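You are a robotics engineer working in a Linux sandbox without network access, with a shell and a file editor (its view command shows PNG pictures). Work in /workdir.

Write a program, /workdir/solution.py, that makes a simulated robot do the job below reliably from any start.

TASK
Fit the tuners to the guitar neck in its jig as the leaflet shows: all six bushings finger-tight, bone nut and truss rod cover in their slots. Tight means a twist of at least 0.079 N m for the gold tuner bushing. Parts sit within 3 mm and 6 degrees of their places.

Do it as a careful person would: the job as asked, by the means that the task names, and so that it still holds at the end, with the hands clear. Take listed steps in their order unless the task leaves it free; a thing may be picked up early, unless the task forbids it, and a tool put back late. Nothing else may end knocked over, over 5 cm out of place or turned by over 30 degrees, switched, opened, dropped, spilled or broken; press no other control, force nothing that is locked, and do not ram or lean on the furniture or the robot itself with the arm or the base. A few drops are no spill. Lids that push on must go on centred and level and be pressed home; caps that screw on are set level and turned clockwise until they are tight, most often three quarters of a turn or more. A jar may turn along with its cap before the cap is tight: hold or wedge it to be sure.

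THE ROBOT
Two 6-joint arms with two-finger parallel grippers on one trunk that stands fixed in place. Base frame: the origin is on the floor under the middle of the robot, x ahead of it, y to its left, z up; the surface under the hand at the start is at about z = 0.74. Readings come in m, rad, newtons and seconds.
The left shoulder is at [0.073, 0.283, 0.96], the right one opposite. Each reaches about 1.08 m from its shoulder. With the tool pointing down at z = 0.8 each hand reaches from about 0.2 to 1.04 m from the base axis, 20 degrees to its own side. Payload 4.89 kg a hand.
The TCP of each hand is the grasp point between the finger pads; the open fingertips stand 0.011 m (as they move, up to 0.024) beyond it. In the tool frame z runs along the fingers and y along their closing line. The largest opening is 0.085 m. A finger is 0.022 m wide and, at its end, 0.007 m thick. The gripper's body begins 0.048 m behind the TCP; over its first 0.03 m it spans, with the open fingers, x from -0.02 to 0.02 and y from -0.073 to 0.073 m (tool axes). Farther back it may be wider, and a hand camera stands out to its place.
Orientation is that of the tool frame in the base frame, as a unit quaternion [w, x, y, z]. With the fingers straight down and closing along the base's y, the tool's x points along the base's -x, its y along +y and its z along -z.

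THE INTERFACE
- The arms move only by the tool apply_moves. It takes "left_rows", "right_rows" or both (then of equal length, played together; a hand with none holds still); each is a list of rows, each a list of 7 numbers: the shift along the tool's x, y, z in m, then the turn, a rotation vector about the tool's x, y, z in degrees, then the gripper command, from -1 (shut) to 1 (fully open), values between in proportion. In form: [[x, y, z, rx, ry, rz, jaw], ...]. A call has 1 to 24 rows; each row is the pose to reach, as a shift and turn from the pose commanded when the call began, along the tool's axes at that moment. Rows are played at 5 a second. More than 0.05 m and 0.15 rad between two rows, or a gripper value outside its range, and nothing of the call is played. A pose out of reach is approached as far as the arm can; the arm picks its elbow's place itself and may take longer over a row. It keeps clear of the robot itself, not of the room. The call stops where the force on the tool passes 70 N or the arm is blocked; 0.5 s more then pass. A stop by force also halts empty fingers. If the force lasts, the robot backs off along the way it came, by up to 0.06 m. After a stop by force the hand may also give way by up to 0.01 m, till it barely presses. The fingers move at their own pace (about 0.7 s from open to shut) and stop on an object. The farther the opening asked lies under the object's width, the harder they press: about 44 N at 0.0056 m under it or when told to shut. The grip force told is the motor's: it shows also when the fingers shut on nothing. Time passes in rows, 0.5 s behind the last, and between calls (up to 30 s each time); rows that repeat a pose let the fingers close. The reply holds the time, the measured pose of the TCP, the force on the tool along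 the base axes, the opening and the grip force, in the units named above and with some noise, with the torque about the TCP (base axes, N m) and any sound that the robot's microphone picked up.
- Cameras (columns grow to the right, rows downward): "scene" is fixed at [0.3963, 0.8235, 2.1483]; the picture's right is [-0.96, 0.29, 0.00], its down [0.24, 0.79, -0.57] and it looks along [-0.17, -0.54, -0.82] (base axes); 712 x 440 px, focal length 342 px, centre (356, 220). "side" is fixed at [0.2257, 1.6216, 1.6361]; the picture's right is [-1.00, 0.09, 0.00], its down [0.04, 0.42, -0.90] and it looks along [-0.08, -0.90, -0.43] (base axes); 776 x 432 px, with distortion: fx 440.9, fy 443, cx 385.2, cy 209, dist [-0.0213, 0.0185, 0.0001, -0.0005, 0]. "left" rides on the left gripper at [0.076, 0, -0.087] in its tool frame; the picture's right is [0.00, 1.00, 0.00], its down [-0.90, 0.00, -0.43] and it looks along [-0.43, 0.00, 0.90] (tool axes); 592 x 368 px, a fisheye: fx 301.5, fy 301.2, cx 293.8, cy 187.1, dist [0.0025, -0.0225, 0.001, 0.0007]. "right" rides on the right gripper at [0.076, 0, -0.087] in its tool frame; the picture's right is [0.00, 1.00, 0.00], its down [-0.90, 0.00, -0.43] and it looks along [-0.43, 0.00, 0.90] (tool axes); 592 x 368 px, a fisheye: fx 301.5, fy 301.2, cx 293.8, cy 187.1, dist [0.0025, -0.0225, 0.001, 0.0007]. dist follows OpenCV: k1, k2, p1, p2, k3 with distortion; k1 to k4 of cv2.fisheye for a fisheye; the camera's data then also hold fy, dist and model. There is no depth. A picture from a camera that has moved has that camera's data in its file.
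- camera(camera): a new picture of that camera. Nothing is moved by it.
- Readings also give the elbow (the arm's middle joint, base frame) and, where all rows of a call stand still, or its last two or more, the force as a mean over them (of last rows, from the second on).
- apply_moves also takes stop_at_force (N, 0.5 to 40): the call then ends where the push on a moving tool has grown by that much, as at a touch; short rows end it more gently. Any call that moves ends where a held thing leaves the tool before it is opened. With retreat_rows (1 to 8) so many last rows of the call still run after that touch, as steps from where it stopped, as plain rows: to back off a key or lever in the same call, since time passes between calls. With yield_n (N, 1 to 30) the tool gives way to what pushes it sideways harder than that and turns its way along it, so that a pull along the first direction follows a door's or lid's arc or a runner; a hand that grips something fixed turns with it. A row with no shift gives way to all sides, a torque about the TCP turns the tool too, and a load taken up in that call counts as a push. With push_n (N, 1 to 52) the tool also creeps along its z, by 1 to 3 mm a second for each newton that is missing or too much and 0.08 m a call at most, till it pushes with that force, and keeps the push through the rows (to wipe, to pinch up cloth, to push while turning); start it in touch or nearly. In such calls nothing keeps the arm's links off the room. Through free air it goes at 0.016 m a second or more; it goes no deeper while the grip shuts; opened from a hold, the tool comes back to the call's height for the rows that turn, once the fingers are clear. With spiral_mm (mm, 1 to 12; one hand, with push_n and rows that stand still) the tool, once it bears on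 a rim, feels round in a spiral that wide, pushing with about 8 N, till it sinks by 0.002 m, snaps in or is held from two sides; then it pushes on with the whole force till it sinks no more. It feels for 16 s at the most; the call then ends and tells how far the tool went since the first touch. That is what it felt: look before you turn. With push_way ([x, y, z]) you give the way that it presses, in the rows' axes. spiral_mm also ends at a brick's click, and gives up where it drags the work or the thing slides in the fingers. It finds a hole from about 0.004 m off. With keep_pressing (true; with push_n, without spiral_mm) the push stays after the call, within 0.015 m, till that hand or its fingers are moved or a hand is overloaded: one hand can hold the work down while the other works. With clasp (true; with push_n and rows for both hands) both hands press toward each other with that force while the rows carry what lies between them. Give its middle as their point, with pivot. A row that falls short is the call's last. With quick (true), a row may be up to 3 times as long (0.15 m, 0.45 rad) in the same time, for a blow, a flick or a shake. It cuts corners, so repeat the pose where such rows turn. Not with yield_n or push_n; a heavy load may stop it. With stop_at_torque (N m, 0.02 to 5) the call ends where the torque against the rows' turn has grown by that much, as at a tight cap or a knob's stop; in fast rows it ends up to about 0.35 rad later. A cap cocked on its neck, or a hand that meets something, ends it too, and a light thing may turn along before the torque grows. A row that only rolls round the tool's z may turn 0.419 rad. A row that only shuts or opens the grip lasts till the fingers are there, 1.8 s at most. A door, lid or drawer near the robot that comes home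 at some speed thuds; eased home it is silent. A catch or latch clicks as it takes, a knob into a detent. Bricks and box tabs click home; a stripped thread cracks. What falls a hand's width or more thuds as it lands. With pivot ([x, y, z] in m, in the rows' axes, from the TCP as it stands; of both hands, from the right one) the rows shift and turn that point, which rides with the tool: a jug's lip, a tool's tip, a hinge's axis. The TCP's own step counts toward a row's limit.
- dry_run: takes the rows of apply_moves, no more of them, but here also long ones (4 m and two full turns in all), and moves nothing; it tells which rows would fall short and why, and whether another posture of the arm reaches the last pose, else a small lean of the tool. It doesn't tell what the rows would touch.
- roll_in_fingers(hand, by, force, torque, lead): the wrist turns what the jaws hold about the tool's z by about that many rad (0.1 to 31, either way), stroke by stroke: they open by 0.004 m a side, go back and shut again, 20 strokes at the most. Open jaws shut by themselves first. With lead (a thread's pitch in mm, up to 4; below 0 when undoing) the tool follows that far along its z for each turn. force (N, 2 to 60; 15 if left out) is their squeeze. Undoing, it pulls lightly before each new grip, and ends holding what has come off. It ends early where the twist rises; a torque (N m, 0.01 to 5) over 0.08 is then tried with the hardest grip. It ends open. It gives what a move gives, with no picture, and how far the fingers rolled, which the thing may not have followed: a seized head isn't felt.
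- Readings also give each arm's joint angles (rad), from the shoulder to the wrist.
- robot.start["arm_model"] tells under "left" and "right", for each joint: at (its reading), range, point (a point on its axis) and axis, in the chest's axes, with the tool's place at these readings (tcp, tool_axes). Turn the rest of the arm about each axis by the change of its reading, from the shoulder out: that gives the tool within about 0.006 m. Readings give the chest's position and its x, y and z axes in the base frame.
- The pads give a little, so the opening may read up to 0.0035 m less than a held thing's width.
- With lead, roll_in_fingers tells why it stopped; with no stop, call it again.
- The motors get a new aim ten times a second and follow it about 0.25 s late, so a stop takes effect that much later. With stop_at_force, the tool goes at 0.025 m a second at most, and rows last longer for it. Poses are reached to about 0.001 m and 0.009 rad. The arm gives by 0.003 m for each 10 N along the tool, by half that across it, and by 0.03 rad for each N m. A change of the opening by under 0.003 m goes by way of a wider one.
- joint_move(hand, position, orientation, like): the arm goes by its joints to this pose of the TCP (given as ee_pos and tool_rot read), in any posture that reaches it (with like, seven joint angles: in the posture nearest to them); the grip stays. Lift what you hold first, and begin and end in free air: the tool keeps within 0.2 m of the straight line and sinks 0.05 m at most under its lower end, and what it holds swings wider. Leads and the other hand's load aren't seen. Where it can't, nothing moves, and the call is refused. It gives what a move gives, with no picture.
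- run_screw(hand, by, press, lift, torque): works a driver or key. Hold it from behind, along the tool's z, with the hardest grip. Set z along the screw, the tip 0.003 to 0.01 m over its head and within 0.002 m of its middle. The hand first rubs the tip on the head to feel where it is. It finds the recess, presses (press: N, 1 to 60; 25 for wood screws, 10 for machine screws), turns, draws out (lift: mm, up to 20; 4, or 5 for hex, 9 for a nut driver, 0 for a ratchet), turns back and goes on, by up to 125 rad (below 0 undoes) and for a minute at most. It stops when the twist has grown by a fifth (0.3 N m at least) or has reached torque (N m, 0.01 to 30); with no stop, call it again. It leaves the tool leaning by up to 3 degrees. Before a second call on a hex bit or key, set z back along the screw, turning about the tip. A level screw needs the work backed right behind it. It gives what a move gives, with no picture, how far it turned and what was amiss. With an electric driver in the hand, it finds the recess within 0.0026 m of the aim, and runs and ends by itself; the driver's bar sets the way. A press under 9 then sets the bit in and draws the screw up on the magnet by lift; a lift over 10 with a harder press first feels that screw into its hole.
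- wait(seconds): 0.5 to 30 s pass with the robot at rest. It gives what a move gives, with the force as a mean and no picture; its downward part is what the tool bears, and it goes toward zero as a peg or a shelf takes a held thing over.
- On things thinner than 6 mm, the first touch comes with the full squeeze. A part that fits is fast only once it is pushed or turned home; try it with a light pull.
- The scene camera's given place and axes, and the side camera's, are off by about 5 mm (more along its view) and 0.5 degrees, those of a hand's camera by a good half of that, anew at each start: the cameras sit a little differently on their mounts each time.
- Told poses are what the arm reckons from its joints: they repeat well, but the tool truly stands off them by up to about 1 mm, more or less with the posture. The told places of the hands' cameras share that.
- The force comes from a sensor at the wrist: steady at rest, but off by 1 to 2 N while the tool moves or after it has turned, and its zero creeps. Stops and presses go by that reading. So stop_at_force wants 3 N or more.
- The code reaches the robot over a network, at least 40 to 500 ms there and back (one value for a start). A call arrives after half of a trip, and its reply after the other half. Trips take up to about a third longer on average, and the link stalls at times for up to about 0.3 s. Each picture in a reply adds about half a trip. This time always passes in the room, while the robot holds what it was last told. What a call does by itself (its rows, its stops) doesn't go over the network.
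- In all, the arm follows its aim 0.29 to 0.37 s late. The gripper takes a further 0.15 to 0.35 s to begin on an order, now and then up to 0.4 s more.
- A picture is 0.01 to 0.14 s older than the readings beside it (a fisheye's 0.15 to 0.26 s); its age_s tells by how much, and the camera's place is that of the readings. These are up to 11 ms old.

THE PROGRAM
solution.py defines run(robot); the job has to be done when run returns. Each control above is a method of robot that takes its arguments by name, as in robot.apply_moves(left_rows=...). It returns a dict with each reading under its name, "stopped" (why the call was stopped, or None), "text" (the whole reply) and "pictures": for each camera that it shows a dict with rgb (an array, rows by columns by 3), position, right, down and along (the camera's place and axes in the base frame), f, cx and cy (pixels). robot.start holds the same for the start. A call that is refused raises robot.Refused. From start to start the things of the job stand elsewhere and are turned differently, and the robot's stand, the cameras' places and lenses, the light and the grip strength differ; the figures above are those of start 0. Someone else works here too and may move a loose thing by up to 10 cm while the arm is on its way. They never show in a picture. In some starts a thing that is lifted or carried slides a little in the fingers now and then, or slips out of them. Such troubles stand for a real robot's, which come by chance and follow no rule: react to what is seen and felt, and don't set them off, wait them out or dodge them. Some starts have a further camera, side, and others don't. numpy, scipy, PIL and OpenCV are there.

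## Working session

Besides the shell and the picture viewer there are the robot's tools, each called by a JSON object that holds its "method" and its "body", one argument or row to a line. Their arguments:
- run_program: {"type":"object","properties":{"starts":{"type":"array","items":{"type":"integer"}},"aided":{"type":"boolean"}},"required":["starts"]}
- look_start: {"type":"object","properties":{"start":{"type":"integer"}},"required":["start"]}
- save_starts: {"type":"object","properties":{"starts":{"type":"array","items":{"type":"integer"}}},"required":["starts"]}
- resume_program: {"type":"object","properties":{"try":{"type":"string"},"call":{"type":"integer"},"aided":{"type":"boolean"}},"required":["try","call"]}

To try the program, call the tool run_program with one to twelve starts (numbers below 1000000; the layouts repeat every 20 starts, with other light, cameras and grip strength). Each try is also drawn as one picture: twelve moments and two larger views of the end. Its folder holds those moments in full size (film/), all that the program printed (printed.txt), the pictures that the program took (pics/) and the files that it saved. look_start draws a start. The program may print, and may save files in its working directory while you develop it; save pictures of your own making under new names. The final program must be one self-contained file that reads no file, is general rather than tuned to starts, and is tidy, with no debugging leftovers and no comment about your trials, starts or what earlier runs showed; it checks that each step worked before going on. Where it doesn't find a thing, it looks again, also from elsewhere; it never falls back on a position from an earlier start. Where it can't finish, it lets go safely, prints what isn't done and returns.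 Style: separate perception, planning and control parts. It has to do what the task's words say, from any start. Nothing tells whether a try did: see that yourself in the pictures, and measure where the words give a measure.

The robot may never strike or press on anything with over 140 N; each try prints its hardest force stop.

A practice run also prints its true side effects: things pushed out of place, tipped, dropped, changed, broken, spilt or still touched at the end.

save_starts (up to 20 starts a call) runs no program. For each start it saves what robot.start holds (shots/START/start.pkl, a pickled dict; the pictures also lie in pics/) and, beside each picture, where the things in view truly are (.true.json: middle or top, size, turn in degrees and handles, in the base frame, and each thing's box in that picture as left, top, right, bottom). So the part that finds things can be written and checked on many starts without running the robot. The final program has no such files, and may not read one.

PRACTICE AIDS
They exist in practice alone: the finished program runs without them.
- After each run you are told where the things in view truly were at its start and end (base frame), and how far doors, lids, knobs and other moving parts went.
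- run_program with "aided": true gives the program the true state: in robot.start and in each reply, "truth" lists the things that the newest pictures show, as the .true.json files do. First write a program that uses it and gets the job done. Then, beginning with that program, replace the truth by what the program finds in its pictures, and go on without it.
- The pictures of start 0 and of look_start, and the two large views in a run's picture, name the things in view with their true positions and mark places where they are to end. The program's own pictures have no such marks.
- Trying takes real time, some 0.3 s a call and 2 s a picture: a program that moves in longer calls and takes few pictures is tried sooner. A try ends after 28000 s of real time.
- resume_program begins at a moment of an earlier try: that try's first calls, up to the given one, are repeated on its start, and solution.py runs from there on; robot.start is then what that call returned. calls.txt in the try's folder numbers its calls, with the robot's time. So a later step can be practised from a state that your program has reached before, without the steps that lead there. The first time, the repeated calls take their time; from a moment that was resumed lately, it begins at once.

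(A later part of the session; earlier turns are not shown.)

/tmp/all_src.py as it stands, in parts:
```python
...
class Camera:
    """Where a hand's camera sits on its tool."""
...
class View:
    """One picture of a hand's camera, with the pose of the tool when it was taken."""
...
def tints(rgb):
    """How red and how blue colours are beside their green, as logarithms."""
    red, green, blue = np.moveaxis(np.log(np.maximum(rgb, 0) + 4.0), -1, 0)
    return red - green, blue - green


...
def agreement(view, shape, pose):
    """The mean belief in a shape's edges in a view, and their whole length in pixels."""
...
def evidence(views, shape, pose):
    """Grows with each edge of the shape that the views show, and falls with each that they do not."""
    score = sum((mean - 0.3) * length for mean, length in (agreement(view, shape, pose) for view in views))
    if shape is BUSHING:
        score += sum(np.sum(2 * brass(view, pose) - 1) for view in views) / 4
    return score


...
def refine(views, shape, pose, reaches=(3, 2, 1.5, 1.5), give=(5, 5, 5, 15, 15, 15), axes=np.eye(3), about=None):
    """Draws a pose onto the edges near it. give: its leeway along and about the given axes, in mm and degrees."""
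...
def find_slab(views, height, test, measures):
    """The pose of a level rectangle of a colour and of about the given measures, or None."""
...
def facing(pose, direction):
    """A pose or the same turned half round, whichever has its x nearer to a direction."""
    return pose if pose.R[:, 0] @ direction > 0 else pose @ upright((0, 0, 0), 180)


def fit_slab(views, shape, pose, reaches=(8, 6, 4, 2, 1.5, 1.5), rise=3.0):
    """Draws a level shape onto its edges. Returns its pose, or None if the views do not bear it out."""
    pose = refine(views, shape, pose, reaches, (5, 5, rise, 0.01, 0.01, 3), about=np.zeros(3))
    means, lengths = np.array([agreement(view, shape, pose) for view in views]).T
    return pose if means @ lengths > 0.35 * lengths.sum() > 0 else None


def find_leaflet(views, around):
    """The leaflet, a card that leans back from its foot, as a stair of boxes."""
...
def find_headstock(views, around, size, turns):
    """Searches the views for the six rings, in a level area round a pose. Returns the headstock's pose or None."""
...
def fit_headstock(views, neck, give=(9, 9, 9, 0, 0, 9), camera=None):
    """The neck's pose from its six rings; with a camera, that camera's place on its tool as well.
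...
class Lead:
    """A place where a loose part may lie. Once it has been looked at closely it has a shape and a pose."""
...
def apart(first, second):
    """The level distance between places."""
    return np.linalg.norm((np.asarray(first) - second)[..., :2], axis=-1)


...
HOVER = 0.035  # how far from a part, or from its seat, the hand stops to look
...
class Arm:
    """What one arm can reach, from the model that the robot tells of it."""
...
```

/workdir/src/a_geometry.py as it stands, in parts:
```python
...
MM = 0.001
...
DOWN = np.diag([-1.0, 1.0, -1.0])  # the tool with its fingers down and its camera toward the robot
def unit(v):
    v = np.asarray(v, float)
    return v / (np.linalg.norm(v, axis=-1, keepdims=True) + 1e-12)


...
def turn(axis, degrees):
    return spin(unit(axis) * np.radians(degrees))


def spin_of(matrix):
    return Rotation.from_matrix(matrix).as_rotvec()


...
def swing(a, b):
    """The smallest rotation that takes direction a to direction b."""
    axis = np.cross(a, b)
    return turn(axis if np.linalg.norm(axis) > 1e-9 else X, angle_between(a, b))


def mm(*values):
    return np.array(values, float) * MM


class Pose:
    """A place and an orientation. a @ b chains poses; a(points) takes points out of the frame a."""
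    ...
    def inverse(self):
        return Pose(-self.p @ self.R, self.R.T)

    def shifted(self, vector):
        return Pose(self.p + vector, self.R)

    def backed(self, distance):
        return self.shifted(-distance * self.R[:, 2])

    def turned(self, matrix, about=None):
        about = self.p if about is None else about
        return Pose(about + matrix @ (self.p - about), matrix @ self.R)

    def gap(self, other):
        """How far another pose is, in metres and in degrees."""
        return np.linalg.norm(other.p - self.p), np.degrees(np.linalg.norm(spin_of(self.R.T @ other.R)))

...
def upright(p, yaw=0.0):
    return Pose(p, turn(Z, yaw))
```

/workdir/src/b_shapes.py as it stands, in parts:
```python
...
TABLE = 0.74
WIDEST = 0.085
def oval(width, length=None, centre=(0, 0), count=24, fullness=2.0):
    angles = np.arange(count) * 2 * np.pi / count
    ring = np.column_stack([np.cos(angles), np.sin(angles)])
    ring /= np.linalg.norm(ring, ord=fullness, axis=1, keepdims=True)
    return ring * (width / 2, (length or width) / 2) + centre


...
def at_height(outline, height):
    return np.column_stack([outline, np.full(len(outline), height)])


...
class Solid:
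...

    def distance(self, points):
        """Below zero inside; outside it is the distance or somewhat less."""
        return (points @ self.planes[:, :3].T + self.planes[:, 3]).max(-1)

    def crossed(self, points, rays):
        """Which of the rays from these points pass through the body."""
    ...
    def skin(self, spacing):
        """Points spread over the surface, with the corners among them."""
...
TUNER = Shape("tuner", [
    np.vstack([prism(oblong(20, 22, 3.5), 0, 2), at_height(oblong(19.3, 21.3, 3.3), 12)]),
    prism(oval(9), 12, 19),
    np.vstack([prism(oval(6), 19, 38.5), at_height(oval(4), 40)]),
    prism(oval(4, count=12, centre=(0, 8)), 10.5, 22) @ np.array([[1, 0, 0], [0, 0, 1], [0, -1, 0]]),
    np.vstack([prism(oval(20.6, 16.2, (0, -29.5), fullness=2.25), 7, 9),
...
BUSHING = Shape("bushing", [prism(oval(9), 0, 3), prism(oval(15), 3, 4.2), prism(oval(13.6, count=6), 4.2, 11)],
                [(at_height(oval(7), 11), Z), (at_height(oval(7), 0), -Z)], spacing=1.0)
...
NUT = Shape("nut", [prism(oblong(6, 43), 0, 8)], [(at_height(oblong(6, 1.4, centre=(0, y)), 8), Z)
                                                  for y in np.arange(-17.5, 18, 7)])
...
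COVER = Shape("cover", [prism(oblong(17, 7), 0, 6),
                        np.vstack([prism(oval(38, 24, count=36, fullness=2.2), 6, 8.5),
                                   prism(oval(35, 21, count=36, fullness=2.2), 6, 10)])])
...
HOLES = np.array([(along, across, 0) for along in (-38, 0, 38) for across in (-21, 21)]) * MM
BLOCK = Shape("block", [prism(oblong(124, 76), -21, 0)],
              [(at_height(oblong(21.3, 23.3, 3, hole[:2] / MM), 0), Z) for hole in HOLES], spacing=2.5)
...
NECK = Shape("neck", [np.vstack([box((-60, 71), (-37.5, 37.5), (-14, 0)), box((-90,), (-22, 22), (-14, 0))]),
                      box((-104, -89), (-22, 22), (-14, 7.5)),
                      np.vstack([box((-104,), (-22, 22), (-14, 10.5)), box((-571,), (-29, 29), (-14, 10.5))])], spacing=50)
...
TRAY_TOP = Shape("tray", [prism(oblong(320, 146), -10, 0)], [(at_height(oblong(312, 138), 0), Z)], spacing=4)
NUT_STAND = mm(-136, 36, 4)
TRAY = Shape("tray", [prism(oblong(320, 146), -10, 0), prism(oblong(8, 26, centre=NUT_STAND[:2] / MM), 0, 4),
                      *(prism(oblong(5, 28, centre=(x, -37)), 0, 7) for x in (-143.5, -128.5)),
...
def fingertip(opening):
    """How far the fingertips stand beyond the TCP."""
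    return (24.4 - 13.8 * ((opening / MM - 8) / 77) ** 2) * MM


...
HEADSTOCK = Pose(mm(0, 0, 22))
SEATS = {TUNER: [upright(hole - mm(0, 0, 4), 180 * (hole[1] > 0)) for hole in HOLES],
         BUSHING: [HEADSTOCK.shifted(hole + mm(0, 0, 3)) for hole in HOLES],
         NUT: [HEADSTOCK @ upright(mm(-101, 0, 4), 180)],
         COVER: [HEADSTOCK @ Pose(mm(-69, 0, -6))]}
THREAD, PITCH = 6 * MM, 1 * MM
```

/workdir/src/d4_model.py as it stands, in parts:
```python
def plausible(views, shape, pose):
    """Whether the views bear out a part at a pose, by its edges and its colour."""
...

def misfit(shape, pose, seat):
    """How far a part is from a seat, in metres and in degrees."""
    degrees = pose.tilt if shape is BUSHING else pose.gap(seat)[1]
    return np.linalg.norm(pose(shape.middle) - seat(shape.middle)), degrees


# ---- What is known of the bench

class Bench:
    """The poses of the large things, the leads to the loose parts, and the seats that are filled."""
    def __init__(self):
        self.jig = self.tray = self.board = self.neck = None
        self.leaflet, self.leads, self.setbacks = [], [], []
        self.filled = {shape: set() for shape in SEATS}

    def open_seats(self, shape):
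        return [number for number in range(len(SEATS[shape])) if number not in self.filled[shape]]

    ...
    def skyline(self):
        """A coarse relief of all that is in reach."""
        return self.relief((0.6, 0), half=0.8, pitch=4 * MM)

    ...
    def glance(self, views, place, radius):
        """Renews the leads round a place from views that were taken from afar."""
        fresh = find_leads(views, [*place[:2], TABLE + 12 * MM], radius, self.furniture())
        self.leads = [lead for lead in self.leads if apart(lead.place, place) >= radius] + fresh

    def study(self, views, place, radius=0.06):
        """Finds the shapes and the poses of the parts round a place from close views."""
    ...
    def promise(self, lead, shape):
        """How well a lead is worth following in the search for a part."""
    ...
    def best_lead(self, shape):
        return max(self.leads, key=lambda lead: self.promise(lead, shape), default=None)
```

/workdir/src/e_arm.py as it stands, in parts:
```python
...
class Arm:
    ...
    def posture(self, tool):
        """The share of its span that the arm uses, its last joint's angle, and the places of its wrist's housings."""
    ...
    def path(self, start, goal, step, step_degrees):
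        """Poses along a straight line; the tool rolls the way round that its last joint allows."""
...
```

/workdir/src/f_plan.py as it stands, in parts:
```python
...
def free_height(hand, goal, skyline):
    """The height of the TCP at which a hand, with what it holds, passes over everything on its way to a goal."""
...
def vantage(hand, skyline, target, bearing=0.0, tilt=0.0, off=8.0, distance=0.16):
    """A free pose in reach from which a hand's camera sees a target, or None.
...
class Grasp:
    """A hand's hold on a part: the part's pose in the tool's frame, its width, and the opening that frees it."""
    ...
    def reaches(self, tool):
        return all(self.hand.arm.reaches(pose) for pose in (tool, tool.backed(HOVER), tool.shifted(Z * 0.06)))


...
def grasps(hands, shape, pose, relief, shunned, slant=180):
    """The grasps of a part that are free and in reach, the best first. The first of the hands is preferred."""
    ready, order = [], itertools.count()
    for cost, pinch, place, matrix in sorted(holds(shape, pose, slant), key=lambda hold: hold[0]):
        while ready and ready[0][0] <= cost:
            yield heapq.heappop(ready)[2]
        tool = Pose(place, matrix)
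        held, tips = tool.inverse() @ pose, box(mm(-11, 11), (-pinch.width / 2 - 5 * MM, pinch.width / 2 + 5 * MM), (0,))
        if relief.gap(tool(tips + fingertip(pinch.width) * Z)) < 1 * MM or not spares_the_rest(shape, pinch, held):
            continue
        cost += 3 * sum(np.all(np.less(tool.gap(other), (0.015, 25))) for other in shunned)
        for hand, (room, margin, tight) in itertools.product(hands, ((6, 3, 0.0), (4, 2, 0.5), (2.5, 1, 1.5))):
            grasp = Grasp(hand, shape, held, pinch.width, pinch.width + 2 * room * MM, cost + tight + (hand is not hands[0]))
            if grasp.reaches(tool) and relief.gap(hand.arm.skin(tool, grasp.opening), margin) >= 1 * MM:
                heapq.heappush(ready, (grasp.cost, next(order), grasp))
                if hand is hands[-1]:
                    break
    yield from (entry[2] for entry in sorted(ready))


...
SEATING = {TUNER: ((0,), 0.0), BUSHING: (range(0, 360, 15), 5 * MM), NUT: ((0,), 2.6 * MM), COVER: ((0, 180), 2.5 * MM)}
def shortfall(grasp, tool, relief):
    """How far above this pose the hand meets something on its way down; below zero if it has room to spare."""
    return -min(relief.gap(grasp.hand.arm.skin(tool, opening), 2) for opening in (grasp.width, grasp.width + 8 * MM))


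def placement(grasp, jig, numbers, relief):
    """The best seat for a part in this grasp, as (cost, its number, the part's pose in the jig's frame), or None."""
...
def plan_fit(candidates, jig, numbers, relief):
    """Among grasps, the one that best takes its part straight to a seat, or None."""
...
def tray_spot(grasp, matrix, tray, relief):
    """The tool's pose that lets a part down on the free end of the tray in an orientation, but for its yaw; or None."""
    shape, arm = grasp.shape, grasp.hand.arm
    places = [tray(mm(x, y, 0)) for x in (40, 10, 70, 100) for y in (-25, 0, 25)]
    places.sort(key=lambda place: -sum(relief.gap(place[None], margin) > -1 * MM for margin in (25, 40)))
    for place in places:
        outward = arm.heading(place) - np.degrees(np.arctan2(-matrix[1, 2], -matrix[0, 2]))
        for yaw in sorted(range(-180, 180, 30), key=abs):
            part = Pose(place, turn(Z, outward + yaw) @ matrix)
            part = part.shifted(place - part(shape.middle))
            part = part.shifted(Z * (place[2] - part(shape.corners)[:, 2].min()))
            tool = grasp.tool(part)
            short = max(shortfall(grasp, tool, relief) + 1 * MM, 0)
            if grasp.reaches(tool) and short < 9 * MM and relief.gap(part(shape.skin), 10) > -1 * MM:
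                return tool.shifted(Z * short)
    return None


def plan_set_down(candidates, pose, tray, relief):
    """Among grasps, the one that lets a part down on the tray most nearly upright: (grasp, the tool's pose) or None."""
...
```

```bash
cd /workdir; python - <<'E'
s=open('/workdir/src/f_plan.py').read()
a=s.index("        for hand, (room, margin, tight) in itertools.product(hands"); b=s.index("    yield from (entry[2]")
s=s[:a]+'''        for hand in hands:
            for room, margin, tight in ((6 * MM, 3, 0.0), (4 * MM, 2, 0.5), (2.5 * MM, 1, 1.5)):
                grasp = Grasp(hand, shape, held, pinch.width, pinch.width + 2 * room, cost + tight + (hand is not hands[0]))
                if grasp.reaches(tool) and relief.gap(hand.arm.skin(tool, grasp.opening), margin) >= 1 * MM:
                    heapq.heappush(ready, (grasp.cost, next(order), grasp))
                    break
'''+s[b:]
s=s.replace('''    places.sort(key=lambda place: -sum(relief.gap(place[None], margin) > -1 * MM for margin in (25, 40)))
''','''    rings = [at_height(oval(width), 1) * MM for width in (20, 50, 80)]
    places.sort(key=lambda place: -sum(relief.gap(place + ring, 10) > 0 for ring in rings))
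''')
open('/workdir/src/f_plan.py','w').write(s)
s=open('/workdir/src/b_shapes.py').read()
s=s.replace('''
    def distance(self, points):
        return np.min([solid.distance(points) for solid in self.solids], axis=0)
''','').replace('''    def distance(self, points):
        """Below zero inside; outside it is the distance or somewhat less."""
        return (points @ self.planes[:, :3].T + self.planes[:, 3]).max(-1)

''','')
open('/workdir/src/b_shapes.py','w').write(s)
E
cat > src/g_hand.py <<'E'


# ======================================================================================================================
# Control
# ======================================================================================================================

class Setback(Exception):
    """A step did not come out as planned."""


class Hand:
    """Moves one arm and its gripper, and takes pictures with its camera."""

    def __init__(self, robot, side, readings):
        self.robot, self.side, self.readings = robot, side, readings
        self.arm = Arm(robot.start, side)
        self.camera = Camera(robot.start["pictures"][side], self.pose)
        self.home = Pose([0.42, 0.55 if side == "left" else -0.55, 1.0], DOWN)
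        self.width = WIDEST  # the opening that it is told
        self.grasp = None  # its hold on the part that it carries
        self.jig = None  # the jig's pose as this hand's camera has measured it

    def read(self, name):
        return self.readings[f"{self.side}_{name}"]

    @property
    def pose(self):
        w, x, y, z = self.read("tool_rot")
        return Pose(self.read("ee_pos"), Rotation.from_quat([x, y, z, w]).as_matrix())

    @property
    def opening(self):
        return self.read("opening")

    def holds(self, width):
        return max(width - 4.5 * MM, 1.5 * MM) < self.opening < width + 3 * MM

    def call(self, control, **arguments):
        try:
            reply = getattr(self.robot, control)(**arguments)
        except self.robot.Refused as refusal:
            raise Setback(f"{control} was refused: {refusal}") from refusal
        self.readings.update(reply)
        return reply

    def play(self, poses, **options):
        """Plays poses as rows, in as many calls as they need. Returns why it was stopped, or None."""
        poses = list(poses)
        while poses:
            back, rows = self.pose.inverse(), []
            while poses and len(rows) < 24:
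                step = back @ poses[0]
                twist = np.degrees(spin_of(step.R))
                if rows and np.linalg.norm(twist) > 170:
                    break
                rows.append([*step.p.tolist(), *twist.tolist(), float(2 * self.width / WIDEST - 1)])
                poses.pop(0)
            if stopped := self.call("apply_moves", **{f"{self.side}_rows": rows}, **options)["stopped"]:
                return stopped
        return None

    def go(self, *goals, step=0.02, step_degrees=7.5, rest=1):
        """Moves in straight lines through the goals."""
        poses, start = [], self.pose
        for goal in goals:
            poses += self.arm.path(start, goal, step, step_degrees) + [goal] * (goal is not goals[-1])
            start = goal
        if stopped := self.play(poses + [start] * rest, quick=bool(step > 0.04 or step_degrees > 8)):
            raise Setback(f"the {self.side} hand was stopped: {stopped}")

    def travel(self, goal, height, pace=1.0):
        """Goes up to a height that is free, across, and down to the goal."""
        here = self.pose
        top = max(height, min(here.p[2], goal.p[2]))
        stops = [pose.shifted(Z * (top - pose.p[2])) for pose in (here, goal) if pose.p[2] < top - 0.002]
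        self.go(*stops, goal, step=0.05 * pace, step_degrees=16 * pace, rest=2)
        if np.any(np.greater(self.pose.gap(goal), (0.01, 4))):
            raise Setback(f"the {self.side} hand fell short of its goal")

    def settle(self, goal):
        """Moves to a goal nearby and takes out what the move leaves over."""
        for _ in range(3):
            if np.all(np.less(self.pose.gap(goal), (0.2 * MM, 0.15))):
                break
            self.go(goal, step=0.01)

    def feel(self, way, force=4.0, step=1.5 * MM):
        """Moves along a vector until the hand meets something. Tells whether it did."""
        count = max(1, int(np.ceil(np.linalg.norm(way) / step)))
        poses = [self.pose.shifted(way * (k + 1) / count) for k in range(count)]
        return self.play(poses + poses[-1:], stop_at_force=force) is not None

    def feel_round(self, reach):
        """Bears down and feels for a hole in a spiral."""
        self.play([self.pose] * 2, push_n=8, spiral_mm=reach / MM, push_way=(-self.pose.R[2]).tolist())
        return self.readings["text"]

    def grip(self, width):
        self.width = float(np.clip(width, 0, WIDEST))
        self.play([self.pose] * 2)

    def twist(self, radians, torque):
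        """Turns a bushing along its thread, stroke by stroke. Tells whether the torque was reached."""
        reply = self.call("roll_in_fingers", hand=self.side, by=radians, force=15, torque=torque,
                          lead=float(np.sign(radians) * PITCH / MM))
        self.width = self.opening
        return "torque" in (reply["stopped"] or "")

    def look(self):
        picture = self.robot.camera(camera=self.side)["pictures"][self.side]
        return View(picture, self.pose, self.opening, self.camera)
E
cat > src/h_job.py <<'E'


# Ways to look at a place, as (bearing, tilt, off, distance) for vantage.
FROM_ABOVE, FROM_AFAR = (0, 0, 8, 0.16), (0, 0, 15, 0.32)
FROM_BOTH_SIDES = [(-50, 24, 12, 0.15), (50, 24, 12, 0.15)]
FROM_ALL_ROUND = [(-90, 0, 15, 0.16), (-70, 22, 10, 0.17), (0, -25, 25, 0.17), (20, 15, 20, 0.17), (90, 0, 15, 0.16)]


class Observer:
    """Takes the hands round the bench to look at things, and keeps the knowledge of the bench up to date."""

    def __init__(self, robot):
        readings = dict(robot.start)
        self.left, self.right = self.hands = [Hand(robot, side, readings) for side in ("left", "right")]
        self.bench = Bench()

    def move(self, hand, goal, pace=1.0):
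        """Takes a hand to a pose over everything on the bench, with the other hand out of its way."""
        other = self.left if hand is self.right else self.right
        if not other.grasp and apart(other.pose.p, other.home.p) > 0.01:
            self.park(other)
        hand.travel(goal, free_height(hand, goal, self.bench.skyline()), pace)

    def park(self, hand):
        hand.travel(hand.home, max(0.95, free_height(hand, hand.home, self.bench.skyline())))

    def hand_for(self, place):
        """The hand that reaches a place from above; the left one, on the side of the parts, if both do."""
        return next((hand for hand in self.hands if hand.arm.reaches(Pose(place + 0.1 * Z, DOWN))),
                    min(self.hands, key=lambda hand: apart(place, hand.arm.base)))

    def look(self, hand, target, ways):
        """Views of a target from those of the ways that the hand can take."""
        views = []
        for way in ways:
            if tool := vantage(hand, self.bench.skyline(), target, *way):
                self.move(hand, tool)
                hand.width == WIDEST or hand.grip(WIDEST)
                views.append(hand.look())
        if not views:
            raise Setback(f"the {hand.side} hand has no view of the place {np.round(target, 2)}")
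        return views

    def overlook(self):
        """Finds the blue block and the red tray from high up."""
        bench, views = self.bench, []
        for hand, place in ((self.left, (0.5, 0.15, 1.1)), (self.right, (0.55, -0.15, 1.1)), (self.left, (0.65, 0.3, 1.05))):
            self.move(hand, Pose(place, DOWN))
            views.append(hand.look())
            jig = find_slab(views, TABLE + 33.5 * MM, lambda rgb, _: np.subtract(*tints(rgb)) < -0.15, mm(124, 76))
            tray = find_slab(views, TABLE + 10 * MM, lambda rgb, _: tints(rgb)[0] > 0.68, mm(312, 138))
            if jig and tray:
                bench.jig, bench.tray = facing(jig, tray.p - jig.p), facing(tray, X)
                return
        raise Setback("the jig or the tray is not in sight")

    def sweep(self, hand):
        """Views from above of one hand's half of the work place."""
        views = []
        for ahead in (-150, -10, 130):
            tool = Pose(self.bench.tray(mm(ahead, 60 if hand is self.left else -250, 230)), DOWN)
            while not hand.arm.reaches(tool):
                tool = tool.shifted(0.01 * unit(hand.home.p - tool.p))
            self.move(hand, tool)
            hand.width == WIDEST or hand.grip(WIDEST)
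            views.append(hand.look())
        return views

    def survey(self):
        """Finds the large things, sets both cameras right by the headstock's rings, and finds leads to the parts."""
        self.overlook()
        bench, views = self.bench, self.sweep(self.left) + self.sweep(self.right)
        bench.leaflet = find_leaflet(views, bench.jig.p + 0.45 * X)
        for hand in (self.right, self.left):
            rough = bench.neck or self.find_neck(views)
            neck = fit_headstock(self.look(hand, rough.p, FROM_ALL_ROUND), rough, camera=hand.camera)
            if not neck:
                raise Setback(f"the {hand.side} camera does not make out the headstock's rings")
            bench.neck = bench.board = neck
        bench.tray = fit_slab(views, TRAY_TOP, bench.tray, rise=0.01) or bench.tray
        bench.jig = fit_slab(views, BLOCK, bench.jig, rise=0.01) or bench.jig
        bench.glance(views, bench.tray(WORK_PLACE), 0.42)

    def find_neck(self, views):
        """The rough pose of the neck on its board, beside the jig."""
        level = Pose([*self.bench.jig.p[:2], TABLE + 38 * MM], self.bench.jig.R)
        for aside, size in ((160, (0.4, 0.25)), (0, (0.6, 0.7))):
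            if neck := find_headstock(views, level @ Pose(mm(-50, aside, 0)), size, range(-20, 21, 2)):
                return neck
        raise Setback("the neck is not in sight")

    def jig(self, hand):
        """The jig's pose in a hand's own measure, by the block, or by the headstock once that lies on it."""
        bench = self.bench
        for ways in (FROM_BOTH_SIDES + [FROM_ABOVE], FROM_ALL_ROUND):
            if hand.jig:
                break
            if bench.neck_fitted:
                neck = fit_headstock(self.look(hand, bench.neck.p, ways), bench.neck, (4, 4, 4, 0, 0, 2))
                hand.jig = neck and neck @ HEADSTOCK.inverse()
            else:
                hand.jig = fit_slab(self.look(hand, bench.jig.p, ways), BLOCK, bench.jig)
        hand.jig = hand.jig or bench.jig
        return hand.jig

    def find(self, shape):
        """Follows the leads, and renews them when they give out, until a part of this shape has been seen closely."""
        bench = self.bench
        for attempt in range(24):
            lead = bench.best_lead(shape)
            if attempt in (4, 12) or not lead:
                bench.glance(self.sweep(self.right) + self.sweep(self.left), bench.tray(WORK_PLACE), 0.42)
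                continue
            place, sure = lead.place, bench.promise(lead, shape) > 0.14
            views = self.look(self.hand_for(place), place, [FROM_BOTH_SIDES[0], FROM_ABOVE, FROM_BOTH_SIDES[1]])
            bench.study(sorted(views, key=lambda view: -unit(view.pose.p - place)[2]), place)
            found = [lead for lead in bench.leads if lead.shape and apart(lead.place, place) < 0.03]
            if wanted := [lead for lead in found if lead.shape is shape]:
                return min(wanted, key=lambda lead: apart(lead.place, place))
            if not found:
                bench.setbacks.append(place)
                if sure:
                    self.look_round(place)
        raise Setback(f"no {shape.name} is in sight")

    def look_round(self, place):
        """Renews the leads round a place where a part has gone missing."""
        place = np.array([*place[:2], TABLE])
        self.bench.glance(self.look(self.hand_for(place), place, [FROM_AFAR, (0, 15, 15, 0.3)]), place, 0.16)

    def inspect(self, hand, shape, seats, views=()):
        """The poses of parts that should be at or near seats (in the jig's frame); None for one that is not there."""
        expected = [hand.jig @ seat for seat in seats]
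        centre = np.mean([pose(shape.middle) for pose in expected], axis=0)
        views = [*views, *self.look(hand, centre, FROM_BOTH_SIDES + [FROM_ABOVE] * (len(seats) > 1))]
        poses = [fit_seated(views, shape, pose) for pose in expected]
        return [hand.jig.inverse() @ pose if plausible(views, shape, pose) else None for pose in poses]


class Fitter(Observer):
    """Does the steps of the job."""

    def __init__(self, robot):
        super().__init__(robot)
        self.shunned = []  # poses of the tool in which a grasp has failed

    # ---- The small parts

    def fit(self, shape):
        """Finds a part and puts it in a seat, or else turns it the right way up. Returns the seat's number or None."""
        bench, lead = self.bench, self.find(shape)
        hands = sorted(self.hands, key=lambda hand: hand is not self.hand_for(lead.place))
        around, seats = bench.relief(lead.place, lead), bench.relief(bench.jig.p, lead)
        grasp = plan_fit(grasps(hands, shape, lead.pose, around, self.shunned, slant=58), bench.jig,
                         bench.open_seats(shape), seats)
        if grasp:
            self.jig(grasp.hand)
            self.pick(grasp, lead)
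            return self.insert(grasp)
        plan = plan_set_down(grasps(hands, shape, lead.pose, around, self.shunned), lead.pose, bench.tray,
                             bench.relief(bench.tray.p, lead))
        if not plan:
            bench.setbacks.append(lead.place)
            raise Setback(f"the fingers cannot get at a {shape.name}")
        self.pick(plan[0], lead)
        self.set_down(*plan)
        return None

    def pick(self, grasp, lead):
        """Takes up a part, after a last look at it."""
        hand, shape, bench = grasp.hand, grasp.shape, self.bench
        hand.width = grasp.opening
        self.move(hand, grasp.tool(lead.pose).backed(HOVER))
        view = hand.look()
        pose = refine([view], shape, lead.pose, give=(1, 1, 0.1, 0.01, 0.01, 1.5))
        if agreement(view, shape, pose)[0] < 0.27:
            bench.setbacks.append(lead.place)
            raise Setback(f"the {shape.name} is not where it was")
        tool = grasp.tool(pose)
        hand.settle(tool.backed(HOVER / 2))
        blocked = hand.feel(tool.p - hand.pose.p, 5, 2 * MM) and hand.pose.gap(tool)[0] > 1.5 * MM
        if not blocked:
            hand.grip(0)
        if blocked or not hand.holds(grasp.width):
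            trouble = "met something" if blocked else f"closed to {hand.opening / MM:.1f} mm"
            self.shunned.append(tool)
            bench.setbacks.append(lead.place)
            self.let_go(hand, grasp.opening)
            raise Setback(f"the fingers {trouble} at a {shape.name}")
        hand.grasp = grasp
        bench.leads.remove(lead)
        hand.go(hand.pose.shifted(0.02 * Z), step=0.008, rest=0)

    def let_go(self, hand, opening):
        hand.grasp = None
        hand.grip(opening)
        hand.go(hand.pose.backed(HOVER), step=0.012, rest=2)

    def check_hold(self, grasp):
        """Looks how a part lies in the fingers now."""
        hand = grasp.hand
        if not hand.holds(grasp.width):
            raise Setback(f"the {grasp.shape.name} has left the fingers")
        grasp.held = fit_held(hand.look(), grasp.shape, grasp.held)

    def insert(self, grasp):
        """Carries a held part to a seat, feels it in, and checks it. Returns the seat's number."""
        hand, shape, bench = grasp.hand, grasp.shape, self.bench
        relief = bench.relief(hand.jig.p)
        option = placement(grasp, hand.jig, bench.open_seats(shape), relief)
        if not option:
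            raise Setback(f"the {shape.name} cannot be brought to its seat")
        _, number, seat = option
        self.move(hand, grasp.tool(hand.jig @ seat).shifted(Z * 0.03))
        self.check_hold(grasp)
        tool = grasp.tool(hand.jig @ seat)
        short = max(shortfall(grasp, tool, relief), 0)
        if short > SEATING[shape][1] + 1 * MM or not grasp.reaches(tool):
            raise Setback(f"the {shape.name} has turned in the fingers")
        if not self.feel_in(hand, tool.shifted(Z * short), 4 * MM if shape is BUSHING else 1.5 * MM):
            raise Setback(f"the {shape.name} does not go into its seat")
        self.let_go(hand, grasp.width + 8 * MM)
        if shape in (NUT, COVER):
            self.press(hand, (hand.jig @ seat)(shape.corners[:, 2].max() * Z))
        pose, = self.inspect(hand, shape, [seat])
        if not in_seat(shape, pose, seat):
            bench.leads.append(Lead((hand.jig @ seat)(shape.middle), 1.0, shape is BUSHING))
            raise Setback(f"the {shape.name} does not sit in its seat")
        bench.filled[shape].add(number)
        return number

    def feel_in(self, hand, tool, slack):
        """Lowers a held part until the tool is at a pose; where it bears on a rim, feels round for the way in."""
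        hand.settle(tool.shifted(Z * 0.014))
        hand.feel(-Z * 0.016, 4, 1.2 * MM)
        for reach in mm(3, 5):
            if hand.pose.p[2] - tool.p[2] < slack:
                break
            hand.feel_round(reach)
        return hand.pose.p[2] - tool.p[2] < slack

    def press(self, hand, top):
        """Presses a part home with the shut fingertips."""
        hand.grip(0)
        tool = hand.pose.turned(swing(hand.pose.R[:, 2], -Z))
        tool = Pose(top + (fingertip(0) + 8 * MM) * Z, tool.R)
        if hand.arm.reaches(tool):
            hand.go(tool)
            hand.feel(-Z * 0.012, 8, 1 * MM)
            hand.go(hand.pose.backed(HOVER))

    def set_down(self, grasp, tool):
        """Lets a held part down on the tray, where it will be found again."""
        hand = grasp.hand
        self.move(hand, tool.shifted(Z * 0.02))
        hand.feel(-Z * 0.0205, 4)
        place = (hand.pose @ grasp.held)(grasp.shape.middle)
        self.let_go(hand, grasp.opening)
        self.bench.leads.append(Lead(place, 1.0, grasp.shape is BUSHING))

    def recover(self):
        """After a setback: puts down what a hand still holds, and looks for what it has lost."""
        for hand in self.hands:
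            grasp = hand.grasp
            if grasp and grasp.shape is NECK:
                self.return_neck(grasp)
            elif grasp and hand.holds(grasp.width):
                hand.go(hand.pose.shifted(Z * 0.02), step=0.008)
                plan = plan_set_down([grasp], hand.pose @ grasp.held, self.bench.tray, self.bench.relief(self.bench.tray.p))
                self.set_down(*plan or (grasp, self.resting_tool(grasp)))
            elif grasp:
                hand.grasp = None
                self.look_round(hand.pose.p)

    def resting_tool(self, grasp):
        """A pose of the tool, pointing down, in which it lets whatever it holds down on the middle of the tray."""
        low = max(grasp.held(grasp.shape.corners)[:, 2].max(), fingertip(grasp.width))
        return Pose(self.bench.tray(mm(40, 0, 1) + low * Z), DOWN)

    # ---- The neck

    def fit_neck(self):
        """Lifts the neck off its board with the right hand and lowers it over the posts as the left camera guides it."""
        bench, hand = self.bench, self.right
        seat = self.jig(self.left) @ HEADSTOCK
        grasp = self.pick_neck(hand)
        self.move(hand, grasp.tool(seat).shifted(Z * HOVER), pace=0.4)
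        for _ in range(3):
            if not self.guide_neck(grasp, seat.shifted(Z * HOVER)) > 0.5 * MM:
                break
        hand.feel(-Z * (HOVER + 2 * MM), 4)
        for reach in mm(0.8, 1.5, 2.5):
            if self.watch_neck(grasp).p[2] - seat.p[2] < 2 * MM:
                break
            here = hand.pose
            hand.play([here.shifted(reach * turn(Z, degrees) @ X) for degrees in range(0, 720, 45)] + [here] * 2)
            hand.feel(-Z * 0.01, 4)
        else:
            if self.watch_neck(grasp).p[2] - seat.p[2] > 2 * MM:
                raise Setback("the neck does not go down over the tuners")
        bench.neck, bench.neck_fitted = seat, True
        self.let_go(hand, grasp.opening)
        self.left.jig = self.right.jig = None
        self.jig(self.right)
        bench.jig = self.jig(self.left)
        bench.neck = bench.jig @ HEADSTOCK
        if np.any(np.greater(bench.neck.gap(seat), (2.5 * MM, 3))):
            raise Setback("the neck does not lie in its place on the jig")

    def pick_neck(self, hand):
        bench = self.bench
        neck = fit_headstock(self.look(hand, bench.neck.p, FROM_BOTH_SIDES), bench.neck)
        if not neck:
            bench.neck = self.find_neck(self.sweep(hand))
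            raise Setback("the neck is not where it was")
        bench.neck, grasp = neck, Grasp(hand, NECK, Pose(mm(-270, 0, 6), DOWN).inverse(), 50 * MM, 80 * MM)
        hand.width = grasp.opening
        self.move(hand, grasp.tool(neck).backed(0.05))
        blocked = hand.feel(-Z * 0.05, 6, 3 * MM)
        if not blocked:
            hand.grip(0)
        if blocked or not hand.holds(grasp.width):
            self.let_go(hand, grasp.opening)
            raise Setback("the fingers have missed the neck")
        hand.grasp, bench.neck = grasp, None
        hand.go(hand.pose.shifted(0.03 * Z), step=0.006)
        return grasp

    def watch_neck(self, grasp):
        """Measures the held neck: its headstock by the left camera, its middle by the fingers that hold it."""
        tool = grasp.hand.pose
        if not grasp.hand.holds(grasp.width):
            raise Setback("the neck has left the fingers")
        expected = tool @ grasp.held
        self.bench.neck = expected
        views = self.look(self.left, expected.p, [(-20, 10, 15, 0.17), (60, 20, 12, 0.17)])
        self.bench.neck = None
        neck = fit_headstock(views, expected, (9, 9, 9, 2, 3, 3))
        if not neck and (rough := find_headstock(views, expected, (0.25, 0.2), range(-6, 7, 2))):
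            neck = fit_headstock(views, rough, (9, 9, 20, 2, 5, 3))
        if not neck:
            raise Setback("the headstock of the held neck is not in sight")
        along = unit(neck.p - tool.backed(-6 * MM).p)
        across = unit(tool.R[:, 1] - along * (tool.R[:, 1] @ along))
        neck = Pose(neck.p, np.column_stack([along, across, np.cross(along, across)]))
        grasp.held = tool.inverse() @ neck
        return neck

    def guide_neck(self, grasp, goal):
        """Brings the held neck to a pose. Returns how far off its headstock was."""
        neck = self.watch_neck(grasp)
        grasp.hand.settle(grasp.tool(goal))
        return neck.gap(goal)[0]

    def return_neck(self, grasp):
        """Lays the held neck back on its board."""
        hand, bench = grasp.hand, self.bench
        self.park(self.left)
        if hand.holds(grasp.width):
            hand.go(hand.pose.shifted(Z * HOVER), step=0.004)
            self.move(hand, grasp.tool(bench.board).shifted(Z * 0.02), pace=0.4)
            hand.feel(-Z * 0.025, 4)
        bench.neck = hand.pose @ grasp.held
        self.let_go(hand, grasp.opening)

    # ---- The bushings

    def tighten(self, number):
        """Turns a bushing on its post until it is down on the headstock and takes the torque."""
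        seat = SEATS[BUSHING][number]
        hand, tight = self.hand_for(self.bench.jig(seat.p)), False
        self.jig(hand)
        height = THREAD
        for _ in range(5):
            pose, = self.inspect(hand, BUSHING, [seat.shifted(Z * (height - THREAD))])
            if not pose or apart(pose.p, seat.p) > 2.5 * MM:
                self.bench.filled[BUSHING].discard(number)
                self.bench.leads.append(Lead(self.bench.jig(seat.p), 1.0, True))
                raise Setback("a bushing is not on its post")
            height = float(np.clip(pose.p[2] - seat.p[2] + THREAD, 0, THREAD))
            if tight and height < 1.5 * MM:
                return
            self.reach_for_hexagon(hand, hand.jig @ upright([*pose.p[:2], seat.p[2] + height - THREAD], pose.yaw))
            if tight:
                hand.twist(-7.0, 0.3)
            left = height / PITCH * 2 * np.pi + 6 + 7 * tight
            tight = False
            while left > 0 and not tight:
                tight, left = hand.twist(min(left, 30.0), TORQUE), left - 30.0
            tight = tight and hand.twist(1.0, TORQUE)
            self.let_go(hand, 22 * MM)
            height = 0.0
        raise Setback("a bushing does not tighten")

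    def reach_for_hexagon(self, hand, pose):
        tools = [pose @ Pose((5.5 * MM + fingertip(12 * MM)) * Z, turn(Z, yaw) @ DOWN) for yaw in range(0, 360, 60)]
        tool = min(tools, key=lambda tool: abs(hand.arm.posture(tool)[1]))
        hand.width = 22 * MM
        self.move(hand, tool.backed(0.02))
        hand.settle(tool.backed(0.02))
        if hand.feel(-Z * 0.02, 5, 2 * MM):
            self.let_go(hand, 22 * MM)
            raise Setback("the fingers met something at a bushing on its post")
        hand.settle(tool)
E
cat > src/i_run.py <<'E'


# ======================================================================================================================
# The job
# ======================================================================================================================

class Job:
    """The leaflet's steps in their order, each tried again after a setback."""

    def __init__(self, robot):
        self.fitter = Fitter(robot)
        self.bench, self.tight = self.fitter.bench, set()

    def steps(self):
        """Each step's name, whether it is done, an action that takes it further, and how many setbacks it may have."""
        bench, fitter = self.bench, self.fitter
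        return [("the look over the bench", lambda: bool(bench.leads), fitter.survey, 3),
                ("the tuners", lambda: not bench.open_seats(TUNER), self.fit_tuner, 14),
                ("the neck", lambda: bench.neck_fitted, fitter.fit_neck, 5),
                ("the bushings", lambda: len(self.tight) == len(HOLES), self.fit_bushing, 16),
                ("the bone nut", lambda: not bench.open_seats(NUT), lambda: fitter.fit(NUT), 7),
                ("the truss rod cover", lambda: not bench.open_seats(COVER), lambda: fitter.fit(COVER), 7)]

    def fit_tuner(self):
        self.fitter.fit(TUNER)
        if not self.bench.open_seats(TUNER):
            self.fitter.check(TUNER)

    def fit_bushing(self):
        loose = self.bench.filled[BUSHING] - self.tight
        if not loose:
            self.fitter.fit(BUSHING)
        for number in loose:
            self.fitter.tighten(number)
            self.tight.add(number)

    def do(self, name, done, action, setbacks):
        """Repeats an action until its step is done. Tells whether it is."""
        for _ in range(40):
            if done() or setbacks < 0:
                break
            try:
                self.fitter.recover()
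                action()
            except Setback as setback:
                setbacks -= 1
                print(f"Setback with {name}: {setback}")
        return done()

    def finish(self):
        """Puts down what is still held and takes the hands clear."""
        for action in (self.fitter.recover, *(functools.partial(self.fitter.park, hand) for hand in self.fitter.hands)):
            try:
                action()
            except Setback as setback:
                print(f"Setback in clearing the hands: {setback}")

    def run(self):
        steps = self.steps()
        left = list(itertools.dropwhile(lambda step: self.do(*step), steps))
        self.finish()
        print("Not done: " + ", ".join(step[0] for step in left) if left else "All is fitted.")


def run(robot):
    Job(robot).run()
E
python - <<'E'
s=open('/workdir/src/b_shapes.py').read()
s=s.replace("THREAD, PITCH = 6 * MM, 1 * MM\n","THREAD, PITCH = 6 * MM, 1 * MM\nTORQUE = 0.16  # N m, twice what counts as tight\n")
s=s.replace("NUT_STAND = mm(-136, 36, 4)\n","NUT_STAND, WORK_PLACE = mm(-136, 36, 4), mm(60, -80, 0)\n")
open('/workdir/src/b_shapes.py','w').write(s)
s=open('/workdir/src/d4_model.py').read()
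a=s.index('def misfit'); b=s.index('# ---- What is known')
s=s[:a]+'''def fit_seated(views, shape, expected):
    """Fits a part that should be at a pose; a bushing may have any yaw there."""
    starts = [expected @ upright((0, 0, 0), yaw) for yaw in ((0, 20, 40) if shape is BUSHING else (0,))]
    poses = [refine(views, shape, pose, (4, 3, 2, 1.5, 1.5), (2, 2, 2, 4, 4, 8)) for pose in starts]
    return max(poses, key=lambda pose: evidence(views, shape, pose))


def fit_held(view, shape, held):
    """The pose of a held part in the tool's frame: as it was, unless the view shows well that it has slid."""
    before = view.tool @ held
    down = -view.tool.R[2] * (1, 0, 1)
    starts = [before.shifted(view.tool.R @ down * slide) for slide in mm(0, 2, 4, 7)]
    axes = view.tool.R @ swing(Z, down)
    fits = [refine([view], shape, pose, give=(0.4, 0.1, 2, 1, 6, 1), axes=axes) for pose in starts]
    best = max(fits, key=lambda pose: evidence([view], shape, pose))
    gain = agreement(view, shape, best)[0] - agreement(view, shape, before)[0]
    return view.tool.inverse() @ best if gain > 0.08 and agreement(view, shape, best)[0] > 0.35 else held


def in_seat(shape, pose, seat):
    if not pose:
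        return False
    degrees = pose.tilt / 2 if shape is BUSHING else pose.gap(seat)[1]
    return np.linalg.norm(pose(shape.middle) - seat(shape.middle)) < 2.3 * MM and degrees < 5


'''+s[b:]
s=s.replace("        self.leaflet, self.leads, self.setbacks = [], [], []\n","        self.leaflet, self.leads, self.setbacks = [], [], []\n        self.neck_fitted = False\n")
open('/workdir/src/d4_model.py','w').write(s)
s=open('/workdir/src/h_job.py').read()
s=s.replace('''    def feel_in(self''','''    def check(self, shape):
        """Looks again at all the parts of a shape in their seats; one that has come out is a loose part again."""
        hand, bench = self.hand_for(self.bench.jig.p), self.bench
        self.jig(hand)
        for number, (seat, pose) in enumerate(zip(SEATS[shape], self.inspect(hand, shape, SEATS[shape]))):
            if not in_seat(shape, pose, seat):
                bench.filled[shape].discard(number)
                bench.leads.append(Lead(bench.jig(seat(shape.middle)), 1.0))
        if bench.open_seats(shape):
            raise Setback(f"a {shape.name} has come out of its seat")

    def feel_in(self''')
s=s.replace('''                self.move(hand, tool)
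                hand.width == WIDEST or hand.grip(WIDEST)
                views.append(hand.look())''','''                views.append(self.look_from(hand, tool))''')
s=s.replace('''            self.move(hand, tool)
            hand.width == WIDEST or hand.grip(WIDEST)
            views.append(hand.look())''','''            views.append(self.look_from(hand, tool))''')
s=s.replace('''            self.move(hand, Pose(place, DOWN))
            views.append(hand.look())''','''            views.append(self.look_from(hand, Pose(place, DOWN)))''')
s=s.replace('''    def look(self, hand, target, ways):''','''    def look_from(self, hand, tool):
        self.move(hand, tool)
        if hand.width < WIDEST:
            hand.grip(WIDEST)
        return hand.look()

    def look(self, hand, target, ways):''')
open('/workdir/src/h_job.py','w').write(s)
E
echo
```

```text
(no output)
```

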